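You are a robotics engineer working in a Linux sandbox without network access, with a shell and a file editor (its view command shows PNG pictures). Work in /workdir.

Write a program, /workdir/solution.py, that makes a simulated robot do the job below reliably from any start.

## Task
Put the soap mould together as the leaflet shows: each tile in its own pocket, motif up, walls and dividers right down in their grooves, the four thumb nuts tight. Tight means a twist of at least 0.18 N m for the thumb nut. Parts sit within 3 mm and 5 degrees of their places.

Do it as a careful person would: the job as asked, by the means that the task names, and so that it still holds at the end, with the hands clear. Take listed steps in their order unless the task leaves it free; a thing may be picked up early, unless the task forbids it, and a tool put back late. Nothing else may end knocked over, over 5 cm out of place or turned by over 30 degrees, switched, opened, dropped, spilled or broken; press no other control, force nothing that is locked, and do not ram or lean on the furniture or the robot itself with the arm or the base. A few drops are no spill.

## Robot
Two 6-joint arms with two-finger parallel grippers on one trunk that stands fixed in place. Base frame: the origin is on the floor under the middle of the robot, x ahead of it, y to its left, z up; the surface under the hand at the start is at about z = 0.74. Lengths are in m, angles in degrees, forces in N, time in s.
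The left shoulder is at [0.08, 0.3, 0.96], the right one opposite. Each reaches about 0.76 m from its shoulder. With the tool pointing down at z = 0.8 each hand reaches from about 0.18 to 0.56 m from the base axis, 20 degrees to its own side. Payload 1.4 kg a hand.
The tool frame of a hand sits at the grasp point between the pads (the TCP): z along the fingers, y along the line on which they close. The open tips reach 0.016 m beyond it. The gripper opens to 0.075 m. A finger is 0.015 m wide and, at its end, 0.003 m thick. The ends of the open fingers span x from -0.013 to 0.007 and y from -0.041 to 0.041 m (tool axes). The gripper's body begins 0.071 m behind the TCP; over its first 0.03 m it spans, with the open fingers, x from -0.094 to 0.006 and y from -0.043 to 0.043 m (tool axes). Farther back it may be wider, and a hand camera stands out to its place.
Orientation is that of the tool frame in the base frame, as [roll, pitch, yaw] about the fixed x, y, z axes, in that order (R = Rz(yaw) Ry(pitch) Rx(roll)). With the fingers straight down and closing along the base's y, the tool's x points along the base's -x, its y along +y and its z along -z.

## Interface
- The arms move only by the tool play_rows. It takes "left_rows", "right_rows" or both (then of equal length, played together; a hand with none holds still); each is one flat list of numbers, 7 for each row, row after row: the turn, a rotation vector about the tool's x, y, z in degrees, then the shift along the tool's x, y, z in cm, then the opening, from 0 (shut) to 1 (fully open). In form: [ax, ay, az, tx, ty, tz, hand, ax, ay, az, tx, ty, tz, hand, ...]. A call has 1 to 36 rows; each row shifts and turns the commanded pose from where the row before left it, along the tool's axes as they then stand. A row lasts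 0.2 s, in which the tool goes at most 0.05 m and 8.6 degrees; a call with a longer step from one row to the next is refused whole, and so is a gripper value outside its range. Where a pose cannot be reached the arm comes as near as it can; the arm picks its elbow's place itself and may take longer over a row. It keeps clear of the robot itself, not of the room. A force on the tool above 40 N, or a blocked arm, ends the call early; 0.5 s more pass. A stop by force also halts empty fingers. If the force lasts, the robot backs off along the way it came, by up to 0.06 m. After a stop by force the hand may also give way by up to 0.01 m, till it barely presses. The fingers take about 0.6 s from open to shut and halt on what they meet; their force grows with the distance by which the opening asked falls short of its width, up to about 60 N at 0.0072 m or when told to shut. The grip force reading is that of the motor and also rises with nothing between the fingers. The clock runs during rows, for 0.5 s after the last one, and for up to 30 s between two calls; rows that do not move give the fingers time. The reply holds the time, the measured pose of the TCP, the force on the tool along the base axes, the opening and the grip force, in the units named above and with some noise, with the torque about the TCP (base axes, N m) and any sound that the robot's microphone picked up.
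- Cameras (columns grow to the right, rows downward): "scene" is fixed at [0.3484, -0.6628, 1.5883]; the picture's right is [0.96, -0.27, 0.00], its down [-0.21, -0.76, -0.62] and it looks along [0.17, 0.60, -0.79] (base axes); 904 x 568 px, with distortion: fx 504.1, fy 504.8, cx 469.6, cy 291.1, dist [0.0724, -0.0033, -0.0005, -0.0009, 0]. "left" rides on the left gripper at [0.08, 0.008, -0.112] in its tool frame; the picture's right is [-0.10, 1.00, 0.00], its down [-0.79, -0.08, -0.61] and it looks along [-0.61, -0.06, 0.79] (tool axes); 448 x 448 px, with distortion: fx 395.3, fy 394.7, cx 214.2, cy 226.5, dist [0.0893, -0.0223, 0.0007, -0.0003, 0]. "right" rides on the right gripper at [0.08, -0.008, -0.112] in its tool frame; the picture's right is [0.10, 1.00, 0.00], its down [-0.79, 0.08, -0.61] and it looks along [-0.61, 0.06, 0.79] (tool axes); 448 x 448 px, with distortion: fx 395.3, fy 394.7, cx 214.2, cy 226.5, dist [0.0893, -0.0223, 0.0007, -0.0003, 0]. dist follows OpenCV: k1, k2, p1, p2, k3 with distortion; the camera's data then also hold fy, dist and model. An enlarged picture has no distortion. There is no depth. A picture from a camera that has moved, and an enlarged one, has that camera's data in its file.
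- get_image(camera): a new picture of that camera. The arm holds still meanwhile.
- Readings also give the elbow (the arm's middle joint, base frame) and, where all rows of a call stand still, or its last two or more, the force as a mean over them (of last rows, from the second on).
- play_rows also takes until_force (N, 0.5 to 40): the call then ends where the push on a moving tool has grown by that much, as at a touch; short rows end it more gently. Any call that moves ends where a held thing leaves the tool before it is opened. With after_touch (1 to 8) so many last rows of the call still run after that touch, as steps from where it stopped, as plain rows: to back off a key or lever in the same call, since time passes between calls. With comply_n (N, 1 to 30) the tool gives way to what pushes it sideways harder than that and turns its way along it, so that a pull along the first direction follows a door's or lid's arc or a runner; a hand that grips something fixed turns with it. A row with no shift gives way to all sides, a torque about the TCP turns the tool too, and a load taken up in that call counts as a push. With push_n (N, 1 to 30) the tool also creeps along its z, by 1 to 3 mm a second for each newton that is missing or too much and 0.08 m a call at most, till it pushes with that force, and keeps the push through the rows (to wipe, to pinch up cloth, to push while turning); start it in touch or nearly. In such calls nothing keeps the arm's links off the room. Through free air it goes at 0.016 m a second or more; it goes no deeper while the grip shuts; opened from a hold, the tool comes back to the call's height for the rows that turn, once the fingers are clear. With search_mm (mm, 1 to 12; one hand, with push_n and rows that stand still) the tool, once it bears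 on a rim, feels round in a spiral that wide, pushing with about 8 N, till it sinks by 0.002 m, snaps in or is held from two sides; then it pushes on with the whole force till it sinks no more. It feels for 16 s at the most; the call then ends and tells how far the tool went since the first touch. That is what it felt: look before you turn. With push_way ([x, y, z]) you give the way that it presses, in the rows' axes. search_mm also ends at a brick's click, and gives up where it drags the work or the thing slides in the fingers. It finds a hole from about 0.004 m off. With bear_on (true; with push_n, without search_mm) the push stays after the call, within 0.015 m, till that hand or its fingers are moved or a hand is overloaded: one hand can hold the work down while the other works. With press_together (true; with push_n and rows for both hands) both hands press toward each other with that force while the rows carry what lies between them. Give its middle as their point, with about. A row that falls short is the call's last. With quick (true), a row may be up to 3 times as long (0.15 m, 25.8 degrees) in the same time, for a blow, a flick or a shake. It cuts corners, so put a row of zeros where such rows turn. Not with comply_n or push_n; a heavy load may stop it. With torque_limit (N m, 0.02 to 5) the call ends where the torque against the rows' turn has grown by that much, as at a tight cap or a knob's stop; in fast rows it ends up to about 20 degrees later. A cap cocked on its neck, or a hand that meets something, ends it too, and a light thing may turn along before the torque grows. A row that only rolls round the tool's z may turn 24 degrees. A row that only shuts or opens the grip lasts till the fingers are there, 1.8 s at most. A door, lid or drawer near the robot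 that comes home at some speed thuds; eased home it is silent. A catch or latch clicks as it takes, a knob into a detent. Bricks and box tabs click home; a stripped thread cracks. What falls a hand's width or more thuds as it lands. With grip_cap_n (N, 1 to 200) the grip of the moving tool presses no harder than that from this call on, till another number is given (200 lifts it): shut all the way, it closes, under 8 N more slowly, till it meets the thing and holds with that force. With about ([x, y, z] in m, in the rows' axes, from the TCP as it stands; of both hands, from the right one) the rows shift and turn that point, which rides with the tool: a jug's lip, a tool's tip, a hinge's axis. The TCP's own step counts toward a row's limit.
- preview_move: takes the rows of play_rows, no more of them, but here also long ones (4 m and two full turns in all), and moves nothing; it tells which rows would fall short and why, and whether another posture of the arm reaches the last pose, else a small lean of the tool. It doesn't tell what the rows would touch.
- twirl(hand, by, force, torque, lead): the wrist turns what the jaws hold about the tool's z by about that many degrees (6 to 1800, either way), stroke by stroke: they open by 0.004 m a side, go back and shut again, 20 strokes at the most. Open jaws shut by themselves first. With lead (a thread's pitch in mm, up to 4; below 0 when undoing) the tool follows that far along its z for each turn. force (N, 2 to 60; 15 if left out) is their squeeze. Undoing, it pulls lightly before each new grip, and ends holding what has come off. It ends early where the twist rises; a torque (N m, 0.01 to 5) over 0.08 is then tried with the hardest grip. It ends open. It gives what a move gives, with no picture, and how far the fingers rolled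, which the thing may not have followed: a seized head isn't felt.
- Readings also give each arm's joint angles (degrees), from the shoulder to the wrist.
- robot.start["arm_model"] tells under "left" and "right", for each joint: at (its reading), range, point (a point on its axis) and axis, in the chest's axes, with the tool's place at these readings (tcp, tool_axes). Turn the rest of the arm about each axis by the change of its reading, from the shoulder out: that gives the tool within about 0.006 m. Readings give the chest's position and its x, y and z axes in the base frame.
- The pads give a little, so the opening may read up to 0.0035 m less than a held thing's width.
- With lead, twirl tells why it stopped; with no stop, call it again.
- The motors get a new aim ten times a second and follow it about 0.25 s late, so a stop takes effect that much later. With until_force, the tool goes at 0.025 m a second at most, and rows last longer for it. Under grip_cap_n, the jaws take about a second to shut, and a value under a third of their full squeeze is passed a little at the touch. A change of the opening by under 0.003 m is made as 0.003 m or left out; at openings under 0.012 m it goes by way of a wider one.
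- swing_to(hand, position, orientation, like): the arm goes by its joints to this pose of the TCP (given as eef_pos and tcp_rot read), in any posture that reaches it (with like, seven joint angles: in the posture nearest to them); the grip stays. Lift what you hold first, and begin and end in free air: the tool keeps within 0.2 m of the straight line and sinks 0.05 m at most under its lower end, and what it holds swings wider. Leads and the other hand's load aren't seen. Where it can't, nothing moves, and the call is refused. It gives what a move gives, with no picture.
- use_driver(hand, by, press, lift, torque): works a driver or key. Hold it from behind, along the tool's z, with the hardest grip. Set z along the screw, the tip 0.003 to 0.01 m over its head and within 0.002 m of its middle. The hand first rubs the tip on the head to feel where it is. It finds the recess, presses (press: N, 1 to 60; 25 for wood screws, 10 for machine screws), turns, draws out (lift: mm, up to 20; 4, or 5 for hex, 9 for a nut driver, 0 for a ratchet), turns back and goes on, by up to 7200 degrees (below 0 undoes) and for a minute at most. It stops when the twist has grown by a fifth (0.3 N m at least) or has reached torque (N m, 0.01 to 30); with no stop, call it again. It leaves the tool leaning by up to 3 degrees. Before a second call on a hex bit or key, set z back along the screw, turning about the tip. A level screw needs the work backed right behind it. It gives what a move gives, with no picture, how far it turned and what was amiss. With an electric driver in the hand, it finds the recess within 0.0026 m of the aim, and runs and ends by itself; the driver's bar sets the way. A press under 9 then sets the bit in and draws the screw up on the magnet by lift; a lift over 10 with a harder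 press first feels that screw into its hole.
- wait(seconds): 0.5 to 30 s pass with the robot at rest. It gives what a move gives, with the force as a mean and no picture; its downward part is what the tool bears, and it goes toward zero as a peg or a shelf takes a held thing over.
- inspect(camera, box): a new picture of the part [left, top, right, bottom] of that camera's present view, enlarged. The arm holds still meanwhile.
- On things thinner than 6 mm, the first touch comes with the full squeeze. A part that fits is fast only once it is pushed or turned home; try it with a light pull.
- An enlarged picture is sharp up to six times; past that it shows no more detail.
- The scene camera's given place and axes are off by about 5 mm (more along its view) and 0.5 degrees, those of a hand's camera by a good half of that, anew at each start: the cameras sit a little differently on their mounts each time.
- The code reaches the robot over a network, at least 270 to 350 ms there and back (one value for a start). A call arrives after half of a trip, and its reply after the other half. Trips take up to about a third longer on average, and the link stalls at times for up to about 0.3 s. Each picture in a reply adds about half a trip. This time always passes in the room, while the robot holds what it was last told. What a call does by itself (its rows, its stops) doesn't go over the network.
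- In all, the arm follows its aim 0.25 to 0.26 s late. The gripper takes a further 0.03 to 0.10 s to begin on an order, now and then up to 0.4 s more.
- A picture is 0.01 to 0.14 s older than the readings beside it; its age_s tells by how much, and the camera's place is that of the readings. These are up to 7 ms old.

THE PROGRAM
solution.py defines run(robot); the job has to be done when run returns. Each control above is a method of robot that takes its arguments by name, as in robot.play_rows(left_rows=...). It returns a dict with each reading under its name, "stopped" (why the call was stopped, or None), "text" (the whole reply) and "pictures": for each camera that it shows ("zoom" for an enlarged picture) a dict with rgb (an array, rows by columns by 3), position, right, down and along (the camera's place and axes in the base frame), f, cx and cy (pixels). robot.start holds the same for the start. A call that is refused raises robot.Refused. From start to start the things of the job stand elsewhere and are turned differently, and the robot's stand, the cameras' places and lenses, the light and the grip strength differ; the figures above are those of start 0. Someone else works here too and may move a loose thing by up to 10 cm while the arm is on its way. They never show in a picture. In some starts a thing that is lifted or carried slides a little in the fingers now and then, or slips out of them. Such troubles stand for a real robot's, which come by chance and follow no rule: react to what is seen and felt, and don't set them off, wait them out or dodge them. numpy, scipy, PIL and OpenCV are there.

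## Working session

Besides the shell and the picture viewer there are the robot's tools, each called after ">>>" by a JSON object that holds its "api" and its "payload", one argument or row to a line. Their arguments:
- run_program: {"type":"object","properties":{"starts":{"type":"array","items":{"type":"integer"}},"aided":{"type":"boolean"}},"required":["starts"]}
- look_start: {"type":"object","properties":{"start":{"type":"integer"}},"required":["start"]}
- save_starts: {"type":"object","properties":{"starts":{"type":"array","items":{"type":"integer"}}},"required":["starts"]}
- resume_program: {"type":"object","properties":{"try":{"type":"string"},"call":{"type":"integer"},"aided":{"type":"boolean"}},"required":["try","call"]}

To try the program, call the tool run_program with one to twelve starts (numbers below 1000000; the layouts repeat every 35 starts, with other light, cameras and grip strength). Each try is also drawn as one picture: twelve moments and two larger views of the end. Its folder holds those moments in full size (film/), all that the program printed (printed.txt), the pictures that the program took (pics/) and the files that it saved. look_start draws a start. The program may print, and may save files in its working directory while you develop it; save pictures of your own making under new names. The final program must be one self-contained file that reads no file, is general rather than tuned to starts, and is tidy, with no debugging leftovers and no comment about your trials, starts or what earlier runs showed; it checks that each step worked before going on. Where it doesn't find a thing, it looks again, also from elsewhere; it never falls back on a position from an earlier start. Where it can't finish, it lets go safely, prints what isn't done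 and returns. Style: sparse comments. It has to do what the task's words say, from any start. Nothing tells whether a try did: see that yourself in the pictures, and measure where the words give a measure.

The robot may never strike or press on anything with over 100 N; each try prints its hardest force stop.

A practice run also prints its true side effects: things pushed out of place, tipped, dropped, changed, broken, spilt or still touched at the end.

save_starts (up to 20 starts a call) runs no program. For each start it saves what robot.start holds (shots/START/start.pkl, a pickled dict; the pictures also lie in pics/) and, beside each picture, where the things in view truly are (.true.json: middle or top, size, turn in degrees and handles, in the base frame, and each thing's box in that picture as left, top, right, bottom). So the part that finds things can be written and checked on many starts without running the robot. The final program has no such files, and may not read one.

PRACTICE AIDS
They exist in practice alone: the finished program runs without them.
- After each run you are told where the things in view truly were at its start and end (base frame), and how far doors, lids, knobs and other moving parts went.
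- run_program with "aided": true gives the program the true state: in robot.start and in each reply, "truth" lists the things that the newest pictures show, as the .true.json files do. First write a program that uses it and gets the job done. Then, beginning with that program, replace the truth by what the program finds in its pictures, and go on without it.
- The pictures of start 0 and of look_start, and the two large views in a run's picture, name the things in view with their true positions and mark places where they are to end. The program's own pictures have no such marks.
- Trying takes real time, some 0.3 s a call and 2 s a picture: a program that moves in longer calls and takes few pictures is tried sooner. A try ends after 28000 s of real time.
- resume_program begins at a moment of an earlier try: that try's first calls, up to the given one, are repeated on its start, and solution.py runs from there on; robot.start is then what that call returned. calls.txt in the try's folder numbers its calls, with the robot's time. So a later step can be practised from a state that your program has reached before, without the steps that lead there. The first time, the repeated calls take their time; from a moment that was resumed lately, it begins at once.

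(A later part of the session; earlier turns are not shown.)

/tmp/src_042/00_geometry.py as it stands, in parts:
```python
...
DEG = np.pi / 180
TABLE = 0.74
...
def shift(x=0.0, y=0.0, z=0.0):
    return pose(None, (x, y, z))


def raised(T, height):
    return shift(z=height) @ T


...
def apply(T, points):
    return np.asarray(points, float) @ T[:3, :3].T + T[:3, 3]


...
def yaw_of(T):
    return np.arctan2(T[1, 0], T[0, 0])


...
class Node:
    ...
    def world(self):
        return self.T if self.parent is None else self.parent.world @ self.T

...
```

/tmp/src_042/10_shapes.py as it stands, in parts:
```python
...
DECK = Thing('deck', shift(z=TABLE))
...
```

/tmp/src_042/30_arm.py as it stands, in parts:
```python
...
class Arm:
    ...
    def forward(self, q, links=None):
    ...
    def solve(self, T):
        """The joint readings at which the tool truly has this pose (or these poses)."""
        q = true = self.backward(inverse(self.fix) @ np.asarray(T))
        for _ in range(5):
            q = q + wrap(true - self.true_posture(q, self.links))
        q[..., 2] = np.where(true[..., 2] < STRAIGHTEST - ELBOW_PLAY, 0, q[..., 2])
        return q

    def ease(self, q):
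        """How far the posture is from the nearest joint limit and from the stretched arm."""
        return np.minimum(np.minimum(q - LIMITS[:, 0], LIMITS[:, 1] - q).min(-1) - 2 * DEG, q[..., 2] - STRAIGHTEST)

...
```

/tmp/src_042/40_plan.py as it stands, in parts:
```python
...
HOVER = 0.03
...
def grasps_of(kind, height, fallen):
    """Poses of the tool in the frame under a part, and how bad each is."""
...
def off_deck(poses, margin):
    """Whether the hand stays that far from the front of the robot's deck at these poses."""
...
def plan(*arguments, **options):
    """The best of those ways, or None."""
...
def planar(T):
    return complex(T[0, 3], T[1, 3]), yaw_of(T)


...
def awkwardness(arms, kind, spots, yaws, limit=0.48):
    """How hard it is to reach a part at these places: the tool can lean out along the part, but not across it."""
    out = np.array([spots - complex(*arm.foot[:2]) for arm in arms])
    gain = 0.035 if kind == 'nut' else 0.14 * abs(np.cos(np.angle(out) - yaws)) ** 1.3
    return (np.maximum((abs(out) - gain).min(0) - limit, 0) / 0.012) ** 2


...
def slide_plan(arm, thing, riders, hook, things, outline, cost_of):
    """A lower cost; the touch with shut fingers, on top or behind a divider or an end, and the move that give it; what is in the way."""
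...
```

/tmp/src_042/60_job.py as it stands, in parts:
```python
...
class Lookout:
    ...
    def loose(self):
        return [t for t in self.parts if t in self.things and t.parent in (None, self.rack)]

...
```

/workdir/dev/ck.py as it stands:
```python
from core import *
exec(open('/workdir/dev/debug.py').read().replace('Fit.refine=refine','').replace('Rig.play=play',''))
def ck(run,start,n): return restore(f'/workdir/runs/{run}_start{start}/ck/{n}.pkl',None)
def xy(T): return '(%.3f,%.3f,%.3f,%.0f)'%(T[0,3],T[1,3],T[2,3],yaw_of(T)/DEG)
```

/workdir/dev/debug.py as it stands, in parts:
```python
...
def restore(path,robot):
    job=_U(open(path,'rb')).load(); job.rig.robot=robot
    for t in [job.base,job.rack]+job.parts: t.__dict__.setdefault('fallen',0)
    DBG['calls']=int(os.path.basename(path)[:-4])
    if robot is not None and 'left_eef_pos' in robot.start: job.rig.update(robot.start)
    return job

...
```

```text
                                                                                                                                                                                                                                                                                                                                                                                                                                                                                                                                                                                                                                                                                                                                                                                                                                                                                                                                                                                                                                                                                                                                                                                                                                                                                                                                                                                                                                                                                                               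                                                                                                                                                                                                                                                                                                                                                                                                                                                                                                                                                                                                                                                                     .

start 109: the program ran to its end; ended at 2257 s after 1098 calls; force stops 0; side effects: none; picture: runs/042_start109/film.png
truly, at the start (base frame, m): mould base middle [0.473, -0.028, 0.786], turned 54.0 degrees; yellow motif tile middle [0.282, -0.407, 0.747], turned 72.0 degrees; teal motif tile middle [0.353, -0.277, 0.747], turned -85.0 degrees; purple motif tile middle [0.264, -0.189, 0.747], turned -89.0 degrees; orange motif tile middle [0.384, -0.511, 0.747], turned -80.0 degrees; blue motif tile middle [0.245, -0.292, 0.747], turned -67.0 degrees; long wall middle [0.23, 0.234, 0.765], turned -81.0 degrees; end wall middle [0.438, 0.235, 0.765], turned 82.0 degrees; cross divider middle [0.583, 0.267, 0.771], turned -110.0 degrees; clamp bar middle [0.537, -0.253, 0.745], turned -6.0 degrees; long wall middle [0.303, 0.294, 0.765], turned 90.0 degrees; end wall middle [0.37, 0.287, 0.765], turned -92.0 degrees; cross divider middle [0.62, 0.253, 0.771], turned -110.0 degrees; clamp bar middle [0.645, -0.406, 0.745], turned -157.0 degrees; long divider middle [0.545, 0.28, 0.771], turned -110.0 degrees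; thumb nut middle [0.259, -0.02, 0.747], turned 65.0 degrees
truly, at the end (base frame, m): mould base middle [0.412, -0.017, 0.786], turned 89.0 degrees; blue motif tile middle [0.452, 0.039, 0.762], turned -92.0 degrees; cross divider middle [0.412, -0.045, 0.785], turned 179.0 degrees; clamp bar middle [0.415, 0.087, 0.815], turned -1.0 degrees; long wall middle [0.496, -0.019, 0.785], turned 89.0 degrees; end wall middle [0.415, 0.072, 0.785], turned 179.0 degrees; cross divider middle [0.413, 0.011, 0.785], turned -1.0 degrees; clamp bar middle [0.411, -0.121, 0.815], turned 179.0 degrees; long divider middle [0.412, -0.017, 0.785], turned 89.0 degrees; thumb nut middle [0.499, 0.085, 0.827], turned -124.0 degrees; thumb nut middle [0.493, -0.123, 0.827], turned -112.0 degrees; divider block middle [0.579, 0.262, 0.75], turned -100.0 degrees
 torque grew by the amount asked; the commanded pose is now the measured one
[1094 2484s] TEXT ["left joints allow a turn about the tool's z of: [10.0, -70.0]", 'stopped in row 7 (left hand): the torque grew by the amount asked; the commanded pose is now the measured one']
[1094 2484s]   twist 0.45 [0.01, 0.0, 0.05] w 23.8 53.6
The mould is put together.
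[1098 2491s] END 19 done; MB 259 cpu 206
                                                                                                                                                                                                                                                                                                                                                                                                                                                                                                                                                                                                                                                                                                                                                                                                                                                                                                                                                                                                                                                                                                                                                                                                                                                                                                                                                                                                                                                                                                                                                                                                                                                                                                                                                                                                                                                                                                                                                                                                                                                                                                                                                                                    .

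start 112: the program ran to its end; ended at 1937 s after 987 calls; force stops 0; side effects: none; picture: runs/042_start112/film.png
truly, at the start (base frame, m): mould base middle [0.427, -0.029, 0.786], turned 86.0 degrees; pink motif tile middle [0.367, -0.356, 0.747], turned -97.0 degrees; yellow motif tile middle [0.283, -0.449, 0.747], turned 12.0 degrees; teal motif tile middle [0.362, -0.235, 0.747], turned 142.0 degrees; purple motif tile middle [0.256, -0.26, 0.747], turned 57.0 degrees; orange motif tile middle [0.365, -0.543, 0.747], turned -110.0 degrees; blue motif tile middle [0.266, -0.356, 0.747], turned -93.0 degrees; long wall middle [0.248, 0.221, 0.765], turned -91.0 degrees; end wall middle [0.347, 0.213, 0.765], turned 96.0 degrees; cross divider middle [0.501, 0.212, 0.771], turned -93.0 degrees; clamp bar middle [0.45, -0.286, 0.745], turned -85.0 degrees; long wall middle [0.29, 0.22, 0.765], turned 92.0 degrees; end wall middle [0.404, 0.215, 0.765], turned -100.0 degrees; cross divider middle [0.541, 0.21, 0.771], turned -93.0 degrees; clamp bar middle [0.62, -0.4, 0.745], turned 5.0 degrees; long divider middle [0.461, 0.214, 0.771], turned -93.0 degrees
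truly, at the end (base frame, m): mould base middle [0.429, -0.027, 0.786], turned 86.0 degrees; blue motif tile middle [0.472, 0.027, 0.762], turned -94.0 degrees; long wall middle [0.345, -0.021, 0.785], turned -94.0 degrees; end wall middle [0.436, 0.061, 0.785], turned 176.0 degrees; cross divider middle [0.427, -0.056, 0.785], turned -4.0 degrees; clamp bar middle [0.436, 0.076, 0.815], turned -4.0 degrees; long wall middle [0.512, -0.034, 0.785], turned 86.0 degrees; end wall middle [0.423, -0.117, 0.785], turned -4.0 degrees; cross divider middle [0.431, 0.001, 0.785], turned 176.0 degrees; clamp bar middle [0.421, -0.131, 0.815], turned -4.0 degrees; long divider middle [0.43, -0.027, 0.785], turned 86.0 degrees; thumb nut middle [0.338, -0.125, 0.827], turned -19.0 degrees; thumb nut middle [0.52, 0.071, 0.827], turned 146.0 degrees; thumb nut middle [0.353, 0.083, 0.827], turned -84.0 degrees; thumb nut middle [0.504, -0.137, 0.827], turned -119.0 degrees; divider block middle [0.502, 0.212, 0.75], turned -93.0 degrees
torque grew by the amount asked; the commanded pose is now the measured one
[983 2358s] TEXT ["left joints allow a turn about the tool's z of: [100.0, -130.0]", 'stopped in row 8 (left hand): the torque grew by the amount asked; the commanded pose is now the measured one']
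[983 2358s]   twist 0.45 [0.07, -0.2, -0.01] w 23.6 51.9
The mould is put together.
[987 2364s] END 19 done; MB 299 cpu 169
                                                                                                                                                                                                                                                                                                                                                                                                                                                                                                                                                                                                                                                                                                                                                                                                                                                                                                                                                                                                                                                                                                                                                                                                                                                                                                                                                                                                                                                                                                                                                                                                                                                                                                                                                                                                                                                                                                                                                                                                                                                                                                                                                                                    .

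start 114: the program ran to its end; ended at 2312 s after 1093 calls; force stops 0; side effects: none; picture: runs/042_start114/film.png
truly, at the start (base frame, m): mould base middle [0.482, -0.015, 0.786], turned 172.0 degrees; pink motif tile middle [0.348, -0.387, 0.747], turned -81.0 degrees; yellow motif tile middle [0.251, -0.503, 0.747], turned -132.0 degrees; teal motif tile middle [0.43, -0.211, 0.747], turned -105.0 degrees; purple motif tile middle [0.287, -0.182, 0.747], turned 10.0 degrees; orange motif tile middle [0.396, -0.521, 0.747], turned -2.0 degrees; blue motif tile middle [0.293, -0.276, 0.747], turned -171.0 degrees; long wall middle [0.241, 0.216, 0.765], turned -97.0 degrees; end wall middle [0.335, 0.264, 0.765], turned 90.0 degrees; cross divider middle [0.551, 0.2, 0.771], turned -98.0 degrees; clamp bar middle [0.479, -0.378, 0.745], turned -98.0 degrees; long wall middle [0.3, 0.226, 0.765], turned 89.0 degrees; end wall middle [0.417, 0.26, 0.765], turned -75.0 degrees; cross divider middle [0.591, 0.195, 0.771], turned -98.0 degrees; clamp bar middle [0.728, -0.373, 0.745], turned -106.0 degrees; long divider middle [0.511, 0.205, 0.771], turned -98.0 degrees
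truly, at the end (base frame, m): mould base middle [0.421, -0.014, 0.786], turned -173.0 degrees; pink motif tile middle [0.482, -0.045, 0.762], turned 7.0 degrees; yellow motif tile middle [0.426, -0.052, 0.762], turned 7.0 degrees; teal motif tile middle [0.368, -0.059, 0.762], turned 7.0 degrees; purple motif tile middle [0.473, 0.031, 0.762], turned 7.0 degrees; orange motif tile middle [0.417, 0.024, 0.762], turned -173.0 degrees; blue motif tile middle [0.36, 0.017, 0.762], turned 7.0 degrees; long wall middle [0.431, -0.097, 0.785], turned 7.0 degrees; end wall middle [0.51, -0.003, 0.785], turned 97.0 degrees; cross divider middle [0.449, -0.012, 0.785], turned 97.0 degrees; clamp bar middle [0.319, -0.028, 0.815], turned -83.0 degrees; long wall middle [0.411, 0.069, 0.785], turned -173.0 degrees; end wall middle [0.333, -0.025, 0.785], turned -83.0 degrees; cross divider middle [0.393, -0.017, 0.785], turned 97.0 degrees; clamp bar middle [0.524, -0.002, 0.815], turned -83.0 degrees; long divider middle [0.421, -0.014, 0.785], turned -173.0 degrees
que grew by the amount asked; the commanded pose is now the measured one
[1089 2618s] TEXT ["left joints allow a turn about the tool's z of: [130.0, -110.0]", 'stopped in row 7 (left hand): the torque grew by the amount asked; the commanded pose is now the measured one']
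[1089 2618s]   twist 0.45 [-0.13, 0.1, -0.01] w 23.8 60.0
The mould is put together.
[1093 2623s] END 19 done; MB 254 cpu 234
                                                                                                                                                                                                                                                                                                                                                                                                                                                                                                                                                                                                                                                                                                                                                                                                                                                                                                                                                                                                                                                                                                                                                                                                                                                                                                                                                                                                                                                                                                                                                                                                                                                                                                                                                                                                                                                                                                                                                                                                                                                                                                                                                                                    .

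start 115: the program ran to its end; ended at 1006 s after 487 calls; force stops 0; side effects: none; picture: runs/042_start115/film.png
truly, at the start (base frame, m): mould base middle [0.449, -0.017, 0.786], turned -97.0 degrees; pink motif tile middle [0.344, -0.325, 0.747], turned -110.0 degrees; yellow motif tile middle [0.244, -0.513, 0.747], turned -113.0 degrees; teal motif tile middle [0.389, -0.211, 0.747], turned -93.0 degrees; purple motif tile middle [0.252, -0.203, 0.747], turned -4.0 degrees; orange motif tile middle [0.35, -0.448, 0.747], turned -72.0 degrees; blue motif tile middle [0.237, -0.356, 0.747], turned 161.0 degrees; long wall middle [0.238, 0.401, 0.765], turned 96.0 degrees; end wall middle [0.347, 0.233, 0.765], turned 89.0 degrees; cross divider middle [0.483, 0.319, 0.771], turned -82.0 degrees; clamp bar middle [0.507, -0.334, 0.745], turned -86.0 degrees; long wall middle [0.301, 0.215, 0.765], turned 86.0 degrees; end wall middle [0.388, 0.255, 0.765], turned -89.0 degrees; cross divider middle [0.523, 0.325, 0.771], turned -82.0 degrees; clamp bar middle [0.645, -0.287, 0.745], turned 115.0 degrees; long divider middle [0.443, 0.313, 0.771], turned -82.0 degrees
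truly, at the end (base frame, m): mould base middle [0.437, -0.019, 0.786], turned -93.0 degrees; pink motif tile middle [0.48, 0.036, 0.762], turned -93.0 degrees; yellow motif tile middle [0.476, -0.022, 0.762], turned 87.0 degrees; teal motif tile middle [0.472, -0.079, 0.762], turned -93.0 degrees; purple motif tile middle [0.252, -0.203, 0.747], turned -4.0 degrees; orange motif tile middle [0.398, -0.017, 0.762], turned -93.0 degrees; blue motif tile middle [0.237, -0.356, 0.747], turned 161.0 degrees; long wall middle [0.238, 0.401, 0.765], turned 96.0 degrees; end wall middle [0.347, 0.233, 0.765], turned 89.0 degrees; cross divider middle [0.483, 0.319, 0.771], turned -82.0 degrees; clamp bar middle [0.507, -0.334, 0.745], turned -86.0 degrees; long wall middle [0.301, 0.215, 0.765], turned 86.0 degrees; end wall middle [0.388, 0.255, 0.765], turned -89.0 degrees; cross divider middle [0.523, 0.325, 0.771], turned -82.0 degrees; clamp bar middle [0.645, -0.287, 0.745], turned 115.0 degrees; long divider middle [0.443, 0.313, 0.771], turned -82.0 degrees
t in its place; long wall is not in its place; end wall is not in its place; end wall is not in its place; long divider is not in its place; cross divider is not in its place; cross divider is not in its place; bar is not in its place; bar is not in its place; nut is not in its place; nut is not in its place; nut is not in its place; nut is not in its place
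[487 915s] END 4 done; MB 291 cpu 113
                                                                                                                                                                                                                                                                                                                                                                                                                                                                                                                                                                                                                                                                                                                                                                                                                                                                                                                                                                                                                                                                                                                                                                                                                                                                                                                                                                                                                                                                                                                                                                                                                                                                                                                                                                                                                                                                                                                                                                                                                                                                                                                                                                                    .

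start 116: the program ran to its end; ended at 2203 s after 1144 calls; force stops 0; side effects: none; picture: runs/042_start116/film.png
truly, at the start (base frame, m): mould base middle [0.481, -0.047, 0.786], turned -87.0 degrees; pink motif tile middle [0.557, -0.346, 0.747], turned -104.0 degrees; yellow motif tile middle [0.343, -0.429, 0.747], turned 25.0 degrees; teal motif tile middle [0.459, -0.271, 0.747], turned -116.0 degrees; purple motif tile middle [0.36, -0.237, 0.747], turned -81.0 degrees; orange motif tile middle [0.531, -0.445, 0.747], turned -179.0 degrees; blue motif tile middle [0.342, -0.315, 0.747], turned -97.0 degrees; long wall middle [0.317, 0.304, 0.765], turned -88.0 degrees; end wall middle [0.441, 0.307, 0.765], turned 89.0 degrees; cross divider middle [0.615, 0.222, 0.771], turned -64.0 degrees; clamp bar middle [0.68, -0.391, 0.745], turned 108.0 degrees; long wall middle [0.393, 0.258, 0.765], turned 93.0 degrees; end wall middle [0.494, 0.236, 0.765], turned -104.0 degrees; cross divider middle [0.65, 0.239, 0.771], turned -64.0 degrees; clamp bar middle [0.686, -0.042, 0.745], turned -79.0 degrees; long divider middle [0.579, 0.204, 0.771], turned -64.0 degrees
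truly, at the end (base frame, m): mould base middle [0.442, -0.02, 0.786], turned -88.0 degrees; pink motif tile middle [0.479, 0.039, 0.762], turned -88.0 degrees; yellow motif tile middle [0.481, -0.018, 0.762], turned 92.0 degrees; teal motif tile middle [0.482, -0.076, 0.762], turned -88.0 degrees; purple motif tile middle [0.402, 0.036, 0.762], turned -89.0 degrees; orange motif tile middle [0.404, -0.02, 0.762], turned -88.0 degrees; blue motif tile middle [0.405, -0.078, 0.762], turned -88.0 degrees; long wall middle [0.359, -0.022, 0.785], turned -88.0 degrees; end wall middle [0.444, -0.108, 0.785], turned 1.0 degrees; cross divider middle [0.444, -0.047, 0.785], turned 1.0 degrees; clamp bar middle [0.445, -0.123, 0.815], turned -178.0 degrees; long wall middle [0.526, -0.018, 0.785], turned 92.0 degrees; cross divider middle [0.443, 0.01, 0.785], turned 1.0 degrees; clamp bar middle [0.44, 0.085, 0.815], turned 2.0 degrees; long divider middle [0.443, -0.018, 0.785], turned -89.0 degrees; thumb nut middle [0.356, 0.082, 0.827], turned -100.0 degrees
grew by the amount asked; the commanded pose is now the measured one
[1140 2508s] TEXT ["right joints allow a turn about the tool's z of: [100.0, -140.0]", 'stopped in row 6 (right hand): the torque grew by the amount asked; the commanded pose is now the measured one']
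[1140 2508s]   twist 0.45 [-0.18, -0.03, -0.04] w 23.5 59.3
The mould is put together.
[1144 2517s] END 19 done; MB 254 cpu 195
                                                                                                                                                                                                                                                                                                                                                                                                                                                                                                                                                                                                                                                                                                                                                                                                                                                                                                                                                                                                                                                                                                                                                                                                                                                                                                                                                                                                                                                                                                                                                                                                                                                                                                                                                                                                                                                                                                                                                                                                                                                                                                                                                                                    .
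```

```bash
cd /workdir; for s in 76 110 99 106 107 109 112 114 115 116; do echo "== $s"; grep -E "DROPPED|!!|^Trouble|hand_over|> slide|stand_up" runs/042_start$s/printed.txt | grep -v "^Trouble" | cut -c1-110 | awk '{k=$0; sub(/^\[[0-9]+ [0-9]+s\] /,"",k); if(k==p){n++} else {if(n)print "   x"n+1; n=0; print}; p=k}' | sed 's/ [0-9]*s\]/]/' | head -24; done
```

```text
== 76
[76] DROPPED long wall (0.311,0.065,0.824,98)
[77] !! in put_down the long wall slipped out of the fingers
[112] DROPPED nut (0.335,-0.167,0.780,17)
[113] !! in put_down the nut slipped out of the fingers
[132] DROPPED nut (0.414,-0.219,0.783,-0)
[133] !! in put_down the nut slipped out of the fingers
[233] !! in drag_base the base is not where it was
[523] !! in pick the end wall slipped out of the fingers
[596] > slide left rack(0.546,0.109,0.740,-99) (-0.006,-0.013,0.057,-7) (-0.071,0.017,0.000,0) 
[614] DROPPED long divider (0.443,0.110,0.846,-86)
[615] !! in place the long divider slipped out of the fingers
[669] !! in pick the cross divider slipped out of the fingers
[717] !! in pick the cross divider is not where it was
[759] > slide left rack(0.492,0.124,0.740,-96) (-0.001,-0.008,0.036,162) (0.056,-0.015,0.000,0) 
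[782] !! in place the bar slipped out of the fingers
   x2
[954] !! in pick the nut slipped out of the fingers
== 110
[82] DROPPED nut (0.419,-0.094,0.791,-6)
[83] !! in put_down the nut slipped out of the fingers
[121] DROPPED nut (0.373,0.105,0.825,8)
[122] !! in put_down the nut slipped out of the fingers
[312] DROPPED purple (0.380,-0.282,0.795,23)
[313] !! in place the purple slipped out of the fingers
[353] DROPPED blue (0.365,-0.347,0.788,-168)
[354] !! in place the blue slipped out of the fingers
   x2
[457] DROPPED long wall (0.360,0.208,0.840,88)
[458] !! in place the long wall slipped out of the fingers
[507] DROPPED end wall (0.414,0.171,0.846,95)
[508] !! in place the end wall slipped out of the fingers
[560] DROPPED end wall (0.492,0.257,0.774,-92)
[561] !! in place the end wall slipped out of the fingers
[615] > slide left rack(0.591,0.222,0.740,-107) (-0.005,-0.015,0.057,-179) (-0.087,0.033,0.000,0) 
[639] DROPPED long divider (0.481,0.224,0.844,-117)
[640] !! in place the long divider slipped out of the fingers
[687] DROPPED cross divider (0.549,0.203,0.846,-122)
[688] !! in place the cross divider slipped out of the fingers
[694] > slide left cross divider(0.585,0.284,0.761,62) (-0.009,-0.016,0.040,23) (-0.023,0.319,0.000,-46)
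[704] > hand_over right cross divider(0.515,0.046,0.786,34) cost 7.9 lean 0 tilt 90 at -68 open 61 left 
[707] !! in pick the cross divider is not where it was
[722] > slide left cross divider(0.614,0.152,0.763,37) (-0.018,-0.018,0.027,21) (-0.014,-0.017,0.000,0) 
== 99
[270] !! in pick the purple is not where it was
[463] > slide left rack(0.681,0.151,0.740,96) (0.003,0.021,0.056,170) (-0.092,0.019,0.000,0) 
[529] !! in pick the hand does not get down to the cross divider
[536] > slide left rack(0.600,0.159,0.740,92) (0.001,-0.015,0.057,176) (-0.136,0.038,0.000,0) 
[557] DROPPED cross divider (0.460,0.182,0.838,98)
[558] !! in place the cross divider slipped out of the fingers
[569] !! in pick the cross divider is not where it was
[646] > slide left rack(0.471,0.194,0.740,89) (-0.002,0.034,0.036,-25) (0.184,-0.036,0.000,0) 
[684] > slide right bar(0.688,-0.079,0.740,100) (0.056,0.014,0.024,3) (0.128,-0.744,0.000,51) 
[696] !! in slide the bar is not where it was
[703] > slide right bar(0.593,-0.234,0.738,-66) (-0.011,-0.006,0.026,167) (-0.013,-0.098,0.000,0) 
== 106
[211] DROPPED teal (0.433,-0.152,0.785,180)
[212] !! in place the teal slipped out of the fingers
[270] > slide right teal(0.445,-0.208,0.737,-1) (0.001,-0.003,0.029,165) (0.000,-0.028,0.000,0) 
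[350] DROPPED long wall (0.291,0.116,0.836,-94)
[351] !! in place the long wall slipped out of the fingers
[443] !! in place the end wall slipped out of the fingers
[485] > slide left rack(0.597,0.227,0.740,-107) (-0.005,-0.014,0.057,179) (-0.111,-0.001,0.000,0) 
[575] DROPPED cross divider (0.509,0.229,0.839,-109)
[576] !! in place the cross divider slipped out of the fingers
[614] > slide left rack(0.509,0.228,0.740,-109) (-0.003,-0.018,0.036,23) (0.091,0.005,0.000,0) 
[653] > slide right bar(0.665,-0.209,0.740,-83) (-0.005,-0.001,0.025,174) (-0.128,-0.108,0.000,0) 
[801] DROPPED nut (0.273,-0.107,0.807,-9)
[802] !! in place the nut slipped out of the fingers
[981] DROPPED nut (0.513,0.275,0.850,-19)
[982] !! in place the nut slipped out of the fingers
[1029] !! in scrutinise the nut is not where it seemed to be
   x3
[1079] > stand_up nut(0.821,-0.164,0.752,176)
== 107
[139] DROPPED yellow (0.380,-0.355,0.775,-35)
[140] !! in place the yellow slipped out of the fingers
[231] !! in pick the teal is not where it was
[313] DROPPED blue (0.372,-0.259,0.792,56)
[314] !! in place the blue slipped out of the fingers
[362] DROPPED long wall (0.403,0.227,0.836,92)
[363] !! in place the long wall slipped out of the fingers
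[370] > hand_over left long wall(0.396,0.260,0.759,91) cost 0.0 lean 0 tilt 90 at -1 open 68 right long w
    self.hand_over(*way)
  File "solution.py", line 2214, in hand_over
== 109
[372] !! in place the left arm cannot reach there
   x3
[374] DROPPED long wall (0.374,0.356,0.845,114)
[375] !! in put_down the long wall slipped out of the fingers
[413] > hand_over left end wall(0.377,0.281,0.746,-88) cost 1.0 lean 0 tilt 90 at -18 open 68 right end w
[458] > hand_over left end wall(0.450,0.231,0.746,89) cost 0.8 lean 0 tilt 90 at 17 open 61 right end wal
[503] > slide left rack(0.585,0.264,0.740,-110) (0.005,-0.013,0.057,7) (-0.066,0.020,0.000,0) 
[523] DROPPED long divider (0.489,0.289,0.842,-107)
[524] !! in place the long divider slipped out of the fingers
[632] > slide right rack(0.532,0.287,0.740,-102) (0.048,-0.018,0.032,78) (0.021,0.032,0.000,-6) 
[642] > slide left rack(0.563,0.277,0.740,-96) (0.008,-0.014,0.036,7) (-0.025,0.116,0.000,-13) 
[719] DROPPED nut (0.278,-0.042,0.848,-9)
[720] !! in place the nut slipped out of the fingers
[737] !! in scrutinise the nut is not where it seemed to be
[952] > slide left nut(0.281,-0.178,0.745,-57) (0.001,0.021,0.030,172) (-0.013,0.017,0.000,0) 
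[961] !! in slide the nut is not where it was
[979] > stand_up nut(0.285,-0.163,0.745,-138)
[1009] > stand_up nut(0.350,-0.255,0.745,-127)
== 112
[445] DROPPED long divider (0.471,0.211,0.849,-108)
[446] !! in place the long divider slipped out of the fingers
[530] DROPPED cross divider (0.478,0.204,0.841,-80)
[531] !! in place the cross divider slipped out of the fingers
[537] > hand_over left cross divider(0.497,0.277,0.767,90) cost 0.5 lean 0 tilt 90 at 17 open 68 right cr
[725] DROPPED nut (0.497,-0.220,0.846,-23)
[726] !! in place the nut slipped out of the fingers
== 114
[335] DROPPED long wall (0.294,0.220,0.830,107)
[336] !! in place the long wall slipped out of the fingers
[349] > hand_over right long wall(0.303,0.211,0.749,93) cost 3.5 lean 0 tilt 90 at -48 open 68 left long 
[396] > slide left end wall(0.397,0.254,0.742,93) (-0.090,-0.008,0.029,-4) (-0.003,0.061,0.000,0) 
[407] > slide left end wall(0.388,0.341,0.743,95) (0.006,-0.023,0.031,165) (-0.025,-0.137,0.000,0) 
[409] !! in slide the end wall is not where it was
[445] > hand_over left end wall(0.339,0.336,0.747,96) cost 0.4 lean 0 tilt 90 at 14 open 68 right end wal
[491] > slide left rack(0.550,0.185,0.740,-98) (0.001,-0.013,0.057,169) (-0.137,-0.002,0.000,0) 
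[499] !! in slide the rack is not where it was
[545] DROPPED cross divider (0.470,0.166,0.842,-109)
[546] !! in place the cross divider slipped out of the fingers
[594] DROPPED cross divider (0.432,0.181,0.840,-110)
[595] !! in place the cross divider slipped out of the fingers
[603] > hand_over left cross divider(0.434,0.178,0.764,-113) cost 2.3 lean 0 tilt 90 at -20 open 56 righ
[652] > slide left rack(0.431,0.178,0.740,-109) (0.008,0.006,0.036,10) (0.147,-0.053,0.000,10) 
[687] > slide right bar(0.727,-0.387,0.740,74) (-0.047,0.012,0.025,-161) (-0.179,0.052,0.000,0) 
[699] !! in slide the bar is not where it was
[928] !! in tighten the mould is not where it was
[950] !! in tighten the nut is not on its stud
== 115
[149] !! in place the orange slipped out of the fingers
[254] !! in place the pink does not go home
[379] !! in place the right arm cannot reach there
[430] !! in place the yellow does not go home
== 116
[86] DROPPED nut (0.341,-0.148,0.802,-5)
[87] !! in put_down the nut slipped out of the fingers
[109] DROPPED nut (0.433,0.010,0.830,10)
[110] !! in put_down the nut slipped out of the fingers
[378] DROPPED long wall (0.412,0.184,0.811,92)
[379] !! in place the long wall slipped out of the fingers
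[429] DROPPED long wall (0.324,0.272,0.802,-89)
[430] !! in place the long wall slipped out of the fingers
[605] !! in pick the left arm cannot reach there
[626] DROPPED cross divider (0.627,0.189,0.838,-63)
[627] !! in place the cross divider slipped out of the fingers
[679] > slide right bar(0.685,-0.402,0.740,-73) (-0.018,-0.008,0.025,-17) (-0.110,0.000,0.000,0) 
[703] DROPPED bar (0.598,-0.339,0.793,-58)
[704] !! in place the bar slipped out of the fingers
[740] > slide right bar(0.688,-0.051,0.740,-79) (0.012,-0.016,0.024,171) (0.054,-0.607,0.000,35) 
[750] !! in slide the bar is not where it was
[757] > slide right bar(0.697,-0.160,0.740,105) (0.023,0.014,0.025,-5) (-0.141,-0.169,0.000,0) 
[1049] > stand_up nut(0.398,-0.388,0.755,0)
```

```bash
cd /workdir; cat dev/lg.sh; awk -F'[][ ]' '$2>=205' runs/042_start115/printed.txt | grep -v "fit watch\|fit sight\|TEXT" | cut -c1-150 | sed 's/ [0-9]*s\]/]/' | awk '{k=$0; sub(/^\[[0-9]+\] /,"",k); if(k!=p) print; p=k}' | head -120
```

```text
#!/bin/bash
# lg.sh run start from to [grep -v pattern]
awk -v a=$3 -v b=$4 '{n=substr($1,2)+0} /^\[/&&n>=a&&n<=b' /workdir/runs/$1_start$2/printed.txt | grep -v "${5:-zzzz}" | sed 's/  */ /g; s/\[ /[/g; s/-0\. /0 /g; s/0\. /0 /g' | cut -c1-${W:-170}
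Trouble: the orange slipped out of the fingers
[206]    misfit [ 2.2  4.4 13.2  0.7  0.2 -0.5] xy 4.7 z 12.7..13.6
[209]    misfit [-1.2 -1.3 10.6 -0.2  0.1  0.1] xy 1.3 z 10.4..10.7
[212]    misfit [-0.7  0.3  2.   0.   2.5 -0. ] xy 0.7 z 0.4..3.5
[215]    misfit [-2.2 -0.8  1.9 -0.1  2.4  0.1] xy 2.3 z 0.4..3.4
[216]   play right 16 pos [478.76  59.55 777.85] off [0.75 0.38 0.14] [-0.3  0.   0.1] F [-4.7, -2.5, 8.1] w 49.2
[218]    misfit [-3.4 -0.7  2.8  0.1  1.5  0.2] xy 3.5 z 1.8..3.7
[219]   play right 16 pos [478.89  59.78 779.04] off [2.26 0.59 0.19] [ 0.1 -0.4  0.2] F [-2.9, -2.7, 9.1] w 48.8
[221]    misfit [-3.7 -0.6  3.2 -0.1  1.2  0.2] xy 3.8 z 2.5..4.0
[222]   play right 32 pos [478.85  60.98 779.66] off [3.12 1.73 0.47] [ 0.4 -0.7  0.1] F [-4.2, -1.9, 7.2] w 48.8
[224]    misfit [-3.6 -0.6  2.7 -0.4  1.7  0.2] xy 3.7 z 1.5..3.9
[225]   play right 32 pos [478.67  60.48 778.98] off [3.23 0.73 0.08] [ 0.1 -0.7 -0.1] F [2.7, 2.3, 6.6] w 48.8
[227]    misfit [-2.2 -0.4  2.9 -0.4  2.1 -0. ] xy 2.2 z 1.4..4.3
[230]    misfit [11.1 -0.2  3.3 -0.  -6.8 -0.4] xy 11.5 z -0.9..7.4
[233]    misfit [ 5.2  0.3  5.6 -0.5  2.5  0.5] xy 5.4 z 3.8..7.3
[236]    misfit [-2.3 -0.7  4.5  0.5 -0.8  0.3] xy 2.5 z 3.7..5.2
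[239]    misfit [-2.7 -0.4  2.9  0.1  0.4 -0.4] xy 2.9 z 2.6..3.2
[242]    misfit [-2.4 -0.5  2.6 -0.   0.8 -0.2] xy 2.5 z 2.1..3.1
[243]   play right 16 pos [479.19  60.01 781.28] off [2.37 0.63 2.95] [ 0.2 -0.4  0.2] F [-0.8, 1.5, 9.9] w 48.8
[245]    misfit [-2.  -0.4  3.2 -0.1  0.5  0. ] xy 2.0 z 2.8..3.5
[246]   play right 16 pos [478.78  59.89 778.72] off [1.44 0.42 0.12] [ 0.2 -0.3 -0. ] F [0.0, 0.4, 9.4] w 48.8
[248]    misfit [-2.7 -0.2  2.8 -0.2  0.7 -0. ] xy 2.8 z 2.2..3.3
[249]   play right 16 pos [478.14  60.6  778.61] off [ 1.6   0.94 -0.08] [ 0.2 -0.4 -0.2] F [-0.7, -0.5, 9.0] w 48.8
[251]    misfit [-2.7 -0.4  2.9 -0.1  0.7 -0.3] xy 2.8 z 2.5..3.4
[252]   play right 16 pos [477.91  60.29 778.58] off [ 1.78  0.32 -0.17] [-0.1 -0.4 -0.2] F [-3.3, -3.2, 9.8] w 48.8
[254]    misfit [-2.5 -0.3  3.1  0.   0.7 -0.2] xy 2.6 z 2.7..3.5
[254] !! in place the pink does not go home
Trouble: the pink does not go home
[254] > recover
[258] > search
[265]   found LOST []
[265] > place right slot pink (-0.057,0.038,0.015,-90)
[273]    misfit [ 0.3  1.5 12.9  0.4  0.  -0.4] xy 1.8 z 12.7..13.1
[276]    misfit [-1.4 -0.9 10.2 -0.2  0.1  0. ] xy 1.4 z 10.1..10.4
[279]    misfit [3.  1.  5.  0.1 0.7 0.1] xy 3.1 z 4.6..5.5
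[280]   play right 32 pos [477.57  60.5  777.32] off [ 0.11  0.82 -4.87] [ 0.2 -0.   0.3] F [-0.2, 0.8, 7.9] w 48.8
[282]    misfit [-1.7 -0.7  0.9 -0.   2.5  0.4] xy 1.9 z -0.7..2.4
[283]    misfit [-2.  -0.4  0.8  0.   2.6  0.4] xy 2.3 z -0.9..2.4
[287]    misfit [-0.5 -0.2  0.   0.1  0.1  0.1] xy 0.6 z -0.1..0.1
[287] > pick right teal(0.392,-0.192,0.740,-3) cost 2.7 lean 0 tilt 25 at -6 open 68
[298] > place right slot teal (0.057,0.038,0.015,90)
[305]    misfit [ 0.3  1.7 13.4 -0.1 -0.  -0.2] xy 1.8 z 13.4..13.4
[308]    misfit [ 1.4 -0.5 10.4 -0.  -0.2  0. ] xy 1.4 z 10.2..10.5
[311]    misfit [-0.1  0.4  1.8  0.2 -1.2  0.2] xy 0.5 z 1.0..2.6
[312]    misfit [-0.2 -0.1  1.4  0.1 -1.2  0.4] xy 0.4 z 0.6..2.1
[315]    misfit [-0.1  0.2 -0.3  0.1  0.   0.1] xy 0.2 z -0.3..-0.2
[315] > bring blue(0.241,-0.339,0.740,71) slot blue
[315] > draw_near blue(0.241,-0.339,0.740,71)
[315] > bring purple(0.256,-0.185,0.740,87) slot purple
[315] > draw_near purple(0.256,-0.185,0.740,87)
[315] > bring yellow(0.250,-0.497,0.740,157) slot yellow
[315] > draw_near yellow(0.250,-0.497,0.740,157)
[315] > pick right yellow(0.250,-0.497,0.740,157) cost 1.0 lean 0 tilt 5 at -2 open 68
[325] > put_down right (0.329,-0.212,0.740,-90)
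[331] > pick right yellow(0.330,-0.212,0.740,-90) cost 1.7 lean 0 tilt 10 at 2 open 68
[339] > place right slot yellow (0.000,0.038,0.015,-90)
[346]    misfit [ 1.5 -1.6 13.7  0.5  1.7 -0.3] xy 1.8 z 12.5..15.0
[349]    misfit [ 0.6 -0.5 10.3  0.1  3.8 -0.2] xy 0.8 z 7.9..12.6
[352]    misfit [-5.1 -0.1  9.6 -0.1  0.3  0. ] xy 5.1 z 9.3..9.8
[355]    misfit [-1.1  0.2  5.1 -1.  -2.9 -0.2] xy 1.3 z 2.9..7.3
[356]   play right 32 pos [474.44   6.68 786.59] off [1.8  0.95 2.13] [ 0.1 -0.4 -0.1] F [3.6, 0.7, 9.2] w 49.2
[358]    misfit [-2.  -0.3  5.  -1.3 -2.4 -0. ] xy 2.1 z 3.0..7.0
[361]    misfit [ 6.7 -0.3  8.6 -0.6 -2.2 -0.1] xy 6.8 z 7.0..10.2
[364]    misfit [ 6.5 -0.6  8.5 -0.6 -1.4  0. ] xy 6.5 z 7.4..9.6
[367]    misfit [ 5.9  3.4  8.1 -0.5 -1.8  0.2] xy 6.0 z 6.8..9.4
[370]    misfit [3.3 3.5 5.5 0.9 0.2 0.4] xy 3.7 z 5.0..6.0
[371]   play right 32 pos [474.37   4.82 795.98] off [ 3.56 -2.26 11.62] [-1.5 -1.1  0.5] F [-0.4, 0.1, 5.7] w 49.2
[373]    misfit [-1.3  1.  19.7  2.4  3.8  1.1] xy 1.8 z 16.4..23.1
[374]   play right 32 pos [473.6    7.13 796.47] off [ 1.7   0.06 -0.16] [ 0.  -0.6  0.4] F [-1.4, -2.0, 8.4] w 49.2
[376]    misfit [ 0.8 -0.9 17.1  2.2  4.1  0.4] xy 1.2 z 13.6..20.6
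[379]    misfit [ 1.5 -1.7 13.7 -0.2 -3.   0.1] xy 1.8 z 11.8..15.7
[379] !! in place the right arm cannot reach there
Trouble: the right arm cannot reach there
[379] > recover
[381] > search
[389]   found LOST []
[389] > place right slot yellow (0.000,0.038,0.015,-90)
[397]    misfit [-0.9 -0.7 12.5  0.5  1.6 -0.2] xy 1.0 z 11.3..13.7
[400]    misfit [-2.4  0.3  8.7 -0.3  3.9  0.2] xy 2.6 z 6.2..11.2
[401]   play right 32 pos [475.13   1.05 783.83] off [ 1.    1.17 -0.95] [ 0.4 -0.3  0.2] F [-0.3, -1.4, 8.0] w 48.8
[403]    misfit [-2.  -2.4  9.  -0.7  3.8  0.1] xy 2.5 z 6.4..11.6
[404]   play right 32 pos [476.01   1.16 785.01] off [ 2.35  1.98 -0.09] [ 0.7 -0.5 -0. ] F [-0.7, -0.6, 8.2] w 48.8
[406]    misfit [-1.6 -2.5  8.9 -1.4  3.7 -0.2] xy 2.7 z 6.0..11.7
[409]    misfit [ 0.7  0.5  8.8  0.1 -1.1 -0.2] xy 0.8 z 8.1..9.5
[410]   play right 32 pos [474.22  -0.21 787.56] off [0.12 0.91 1.69] [0.  0.1 0.2] F [-3.8, -3.1, 5.9] w 48.8
[412]    misfit [-1.6 -0.1  5.2  0.1 -2.6  0.1] xy 1.7 z 3.6..6.8
[413]   play right 32 pos [474.69  -0.11 786.67] off [1.69 0.18 0.17] [ 0.2 -0.4 -0.1] F [-0.1, -0.4, 8.1] w 48.8
[415]    misfit [-1.8  0.4  4.8 -0.1 -2.1 -0. ] xy 1.8 z 3.5..6.2
[418]    misfit [ 7.6 -1.   7.8 -0.2 -2.5 -0.1] xy 7.7 z 6.2..9.4
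[421]    misfit [ 6.8 -1.4  7.1  0.2 -1.   0.3] xy 6.9 z 6.4..7.8
[424]    misfit [-2.9 -3.8  7.3 -0.   5.2 -0. ] xy 3.8 z 4.1..10.4
[427]    misfit [-2.1 -3.7  5.7  0.3  2.3 -0.2] xy 3.8 z 4.1..7.2
[428]   play right 32 pos [476.81  -1.81 784.74] off [3.08 3.76 2.18] [ 1.2 -0.1 -0.1] F [-0.8, -0.2, 7.9] w 49.2
[430]    misfit [-1.5 -2.7  5.6 -0.8  2.2 -0.4] xy 3.0 z 3.9..7.3
[430] !! in place the yellow does not go home
Trouble: the yellow does not go home
[430] > recover
[433] > search
[440]   found LOST []
[440] > put_down right (0.342,-0.467,0.740,-115) 
[446] > pick right yellow(0.341,-0.470,0.740,-114) cost 1.7 lean 0 tilt 10 at -2 open 68
[457] > place right slot yellow (0.000,0.038,0.015,90)
[464]    misfit [ 1.3  1.4 17.8  0.   1.3  0.2] xy 1.5 z 16.9..18.6
[467]    misfit [-3.2 -3.   6.9  0.2 -1.   0.1] xy 3.3 z 6.3..7.6
[470]    misfit [ 3.1  1.2 13.3  0.  -0.4 -0.2] xy 3.2 z 13.0..13.6
[473]    misfit [ 0.3 -0.1  1.6  0.2  0.1  0.3] xy 0.5 z 1.4..1.7
[474]    misfit [-0.1  0.1  1.7  0.2  0.2  0.3] xy 0.3 z 1.5..1.9
[477]    misfit [ 0.  -0.3  0.  -0.3  0.2  0.3] xy 0.5 z -0.2..0.3
[477] > bring blue(0.241,-0.339,0.740,71) slot blue
[477] > draw_near blue(0.241,-0.339,0.740,71)
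[477] > bring purple(0.255,-0.185,0.740,87) slot purple
[477] > draw_near purple(0.255,-0.185,0.740,87)
Trouble: no hand can bring the blue to its place
[477] > recover
[479] > search
[486]   found LOST []
[486] > arrange
[486] > bring blue(0.241,-0.339,0.740,71) slot blue
[486] > draw_near blue(0.241,-0.339,0.740,71)
[486] > bring purple(0.255,-0.185,0.740,87) slot purple
```

```bash
cd /workdir/dev; python - <<'EOF'
import re
s=open('debug.py').read()
s=s.replace("    if robot is not None and 'left_eef_pos'","    DECK.T = shift(*np.mean([apply(arm.links[0], arm.foot) - arm.foot for arm in job.rig.arms], 0)[:2], TABLE)\n    if robot is not None and 'left_eef_pos'")
open('debug.py','w').write(s)
EOF
cat > q16.py <<'EOF'
from ck import *
job=ck('042',115,486); print(DECK.T[:3,3]); arm=job.rig.right
for t in job.loose():
    if t.kind!='tile': continue
    grasps,cost=grasps_of('tile',7,False); P=t.world@grasps
    q=arm.solve(np.array([P,raised(P,HOVER)])); ease=arm.ease(q).min(0); od=off_deck(P,0); od2=off_deck(arm.forward(q[0]),-0.004)
    print(t.name,xy(t.world),'ease ok',(ease>0).sum(),'deck',od.sum(),od2.sum(),'all',((ease>0)&od&od2).sum(), plan(arm,t,job.things))
    i=np.argsort(-ease)[:4]; print((ease[i]/DEG).round(),(q[0,i]/DEG).round(),od[i],od2[i],(arm.forward(q[0,i])-P[i])[:,:3,3]*1e3)
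    r=slide_plan(arm,t,[],0,job.things,job.outline,lambda m,tu: awkwardness([arm],t.kind,planar(t.world)[0]+m,yaw_of(t.world)+tu,.47)); print(r)
print([(t.name,xy(t.world)) for t in job.loose() if t.world[1,3]<0])
EOF
python q16.py
```

```text
[0.01 0.02 0.74]
purple (0.255,-0.185,0.740,87) ease ok 109 deck 147 109 all 72 None
[44. 44. 44. 44.] [[ 48.  31. 129.  34. 104. -38.]
 [ 49.  32. 127.  35. 104. -37.]
 [ 48.  28. 129.  32. 101. -38.]
 [ 50.  32. 125.  36. 103. -36.]] [ True  True  True  True] [ True  True  True  True] [[-5.31 -8.2   1.14]
 [-5.46 -7.99  1.15]
 [-5.21 -8.13  1.57]
 [-5.61 -7.79  1.17]]
None
blue (0.241,-0.339,0.740,71) ease ok 126 deck 15 10 all 10 None
[30. 30. 29. 28.] [[ 20.  26. 143.  25. 112. -50.]
 [-56.  26. 143.  24.  73.  49.]
 [ 18.  26. 144.  24. 112. -52.]
 [-54.  25. 145.  23.  73.  51.]] [ True False  True False] [ True False  True False] [[ -3.39 -14.59   1.41]
 [-16.25 -26.53  -5.09]
 [ -3.38 -14.96   1.61]
 [-15.91 -26.47  -5.13]]
None
[('purple', '(0.255,-0.185,0.740,87)'), ('blue', '(0.241,-0.339,0.740,71)'), ('bar', '(0.510,-0.315,0.740,94)'), ('bar', '(0.649,-0.267,0.740,115)'), ('nut', '(0.415,-0.267,0.740,-52)')]
```

```bash
cd /workdir; W=150 bash dev/lg.sh 042 110 686 1010 "fit watch\|fit sight\|TEXT\|misfit\|twist\|follow_nut 0\|play " | sed 's/ [0-9]*s\]/]/' | awk '{k=$0; sub(/^\[[0-9]+\] /,"",k); if(k!=p) print; p=k}' | grep -v "> recover\|> search\|> bring\|> draw_near" | head -90
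```

```text
[686] > place left slot cross divider (0.029,0.000,0.020,-90)
[687] DROPPED cross divider (0.549,0.203,0.846,-122)
[688] !! in place the cross divider slipped out of the fingers
[688] > lose cross divider(0.548,0.203,0.844,-122)
[694] found cross divider(0.585,0.284,0.761,62) LOST []
[694] > scrutinise cross divider(0.585,0.284,0.761,62)
[694] > slide left cross divider(0.585,0.284,0.761,62) (-0.009,-0.016,0.040,23) (-0.023,0.319,0.000,-46) 
[704] > hand_over right cross divider(0.515,0.046,0.786,34) cost 7.9 lean 0 tilt 90 at -68 open 61 left cross divider(0.515,0.046,0.786,34) cost
[704] > pick right cross divider(0.515,0.046,0.786,34) cost 7.9 lean 0 tilt 90 at -68 open 61
[707] > lose rack(0.532,0.244,0.740,-108)
[707] > lose cross divider(0.515,0.046,0.786,34)
[707] !! in pick the cross divider is not where it was
[722] found rack(0.542,0.151,0.740,-143) cross divider(0.543,0.150,0.746,-143) cross divider(0.614,0.152,0.763,37) LOST []
[722] > scrutinise cross divider(0.614,0.152,0.763,37)
[722] > slide left cross divider(0.614,0.152,0.763,37) (-0.018,-0.018,0.027,21) (-0.014,-0.017,0.000,0) 
[729] !! in slide the left arm cannot reach there
[736] found LOST []
[736] > slide left cross divider(0.616,0.150,0.759,37) (-0.013,-0.017,0.028,23) (-0.021,0.084,0.000,-10) 
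[747] > lose cross divider(0.614,0.123,0.759,27)
[747] !! in slide the cross divider is not where it was
[764] found cross divider(0.613,0.152,0.759,37) LOST []
[764] > scrutinise cross divider(0.613,0.152,0.759,37)
[764] > slide left cross divider(0.613,0.152,0.759,37) (-0.027,-0.018,0.039,32) (0.026,0.271,0.000,-27) 
[774] > lose cross divider(0.600,0.112,0.760,10)
[774] !! in slide the cross divider is not where it was
[781] found cross divider(0.621,0.152,0.759,37) LOST []
[781] > scrutinise cross divider(0.621,0.152,0.759,37)
[781] > slide left cross divider(0.621,0.152,0.759,37) (-0.059,-0.019,0.045,52) (0.055,0.341,0.000,-36) 
[790] > lose cross divider(0.547,0.086,0.764,1)
[790] !! in slide the cross divider is not where it was
[799] found cross divider(0.621,0.155,0.771,-143) LOST []
[799] > scrutinise cross divider(0.621,0.155,0.771,-143)
[799] > pick left nut(0.457,0.117,0.740,-0) cost 0.4 lean 0 tilt 5 at -0 open 42
[807] > put_down left (0.381,0.262,0.740,2)
[813] > slide right cross divider(0.619,0.162,0.770,-144) (0.056,0.016,0.040,-59) (-0.195,0.003,0.000,0) 
[825] > lose cross divider(0.466,0.190,0.761,-150)
[825] !! in slide the cross divider is not where it was
[833] > lose nut(0.379,0.262,0.740,2)
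[833] > lose rack(0.553,0.152,0.740,-143)
[833] found cross divider(0.479,0.171,0.762,-166) LOST []
[833] > scrutinise cross divider(0.479,0.171,0.762,-166)
[833] > scrutinise nut(0.367,0.272,0.740,-0)
[842] > hand_over left cross divider(0.479,0.171,0.762,-166) cost 3.2 lean 0 tilt 90 at -29 open 68 right cross divider(0.479,0.171,0.762,-166) 
[842] > pick left cross divider(0.479,0.171,0.762,-166) cost 3.2 lean 0 tilt 90 at -29 open 68
[867] > place right slot cross divider (0.029,0.000,0.020,-90)
[890] > pick left cross divider(0.384,0.205,0.746,-158) cost 1.2 lean 0 tilt 20 at 23 open 23
[900] > place left slot cross divider (-0.029,0.000,0.020,-90)
[901] DROPPED cross divider (0.387,0.191,0.821,-168)
[902] !! in place the cross divider slipped out of the fingers
[902] > lose cross divider(0.387,0.191,0.821,-168)
[911] found cross divider(0.384,0.207,0.746,-159) LOST []
[911] > pick left cross divider(0.384,0.207,0.746,-159) cost 1.2 lean 0 tilt 20 at 23 open 23
[919] > place left slot cross divider (-0.029,0.000,0.020,-90)
[942] > return_rack
[942] > slide left rack(0.381,0.205,0.740,-159) (0.018,0.001,0.036,29) (0.413,-0.180,0.000,39) 
[950] > slide left rack(0.576,0.208,0.740,-130) (0.015,-0.009,0.036,15) (0.141,-0.194,0.000,22) 
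[957] > slide left rack(0.593,0.205,0.740,-126) (0.009,-0.027,0.036,-153) (0.084,-0.144,0.000,17) 
[964] > lose rack(0.588,0.228,0.740,-108)
[964] !! in slide the rack is not where it was
[971] found rack(0.587,0.213,0.740,54) LOST []
[971] > return_rack
[971] > slide right rack(0.587,0.213,0.740,54) (-0.049,0.048,0.033,59) (0.066,-0.094,0.000,11) 
[981] > slide left rack(0.604,0.218,0.740,53) (-0.006,0.004,0.036,15) (0.066,-0.166,0.000,16) 
[989] > lose rack(0.583,0.214,0.740,70)
[989] !! in slide the rack is not where it was
[996] found rack(0.587,0.219,0.740,-127) LOST []
[996] > return_rack
[996] > slide right rack(0.587,0.219,0.740,-127) (0.049,-0.041,0.032,84) (0.132,-0.193,0.000,20) 
[1006] > lose rack(0.613,0.216,0.740,-108)
[1006] !! in slide the rack is not where it was
```

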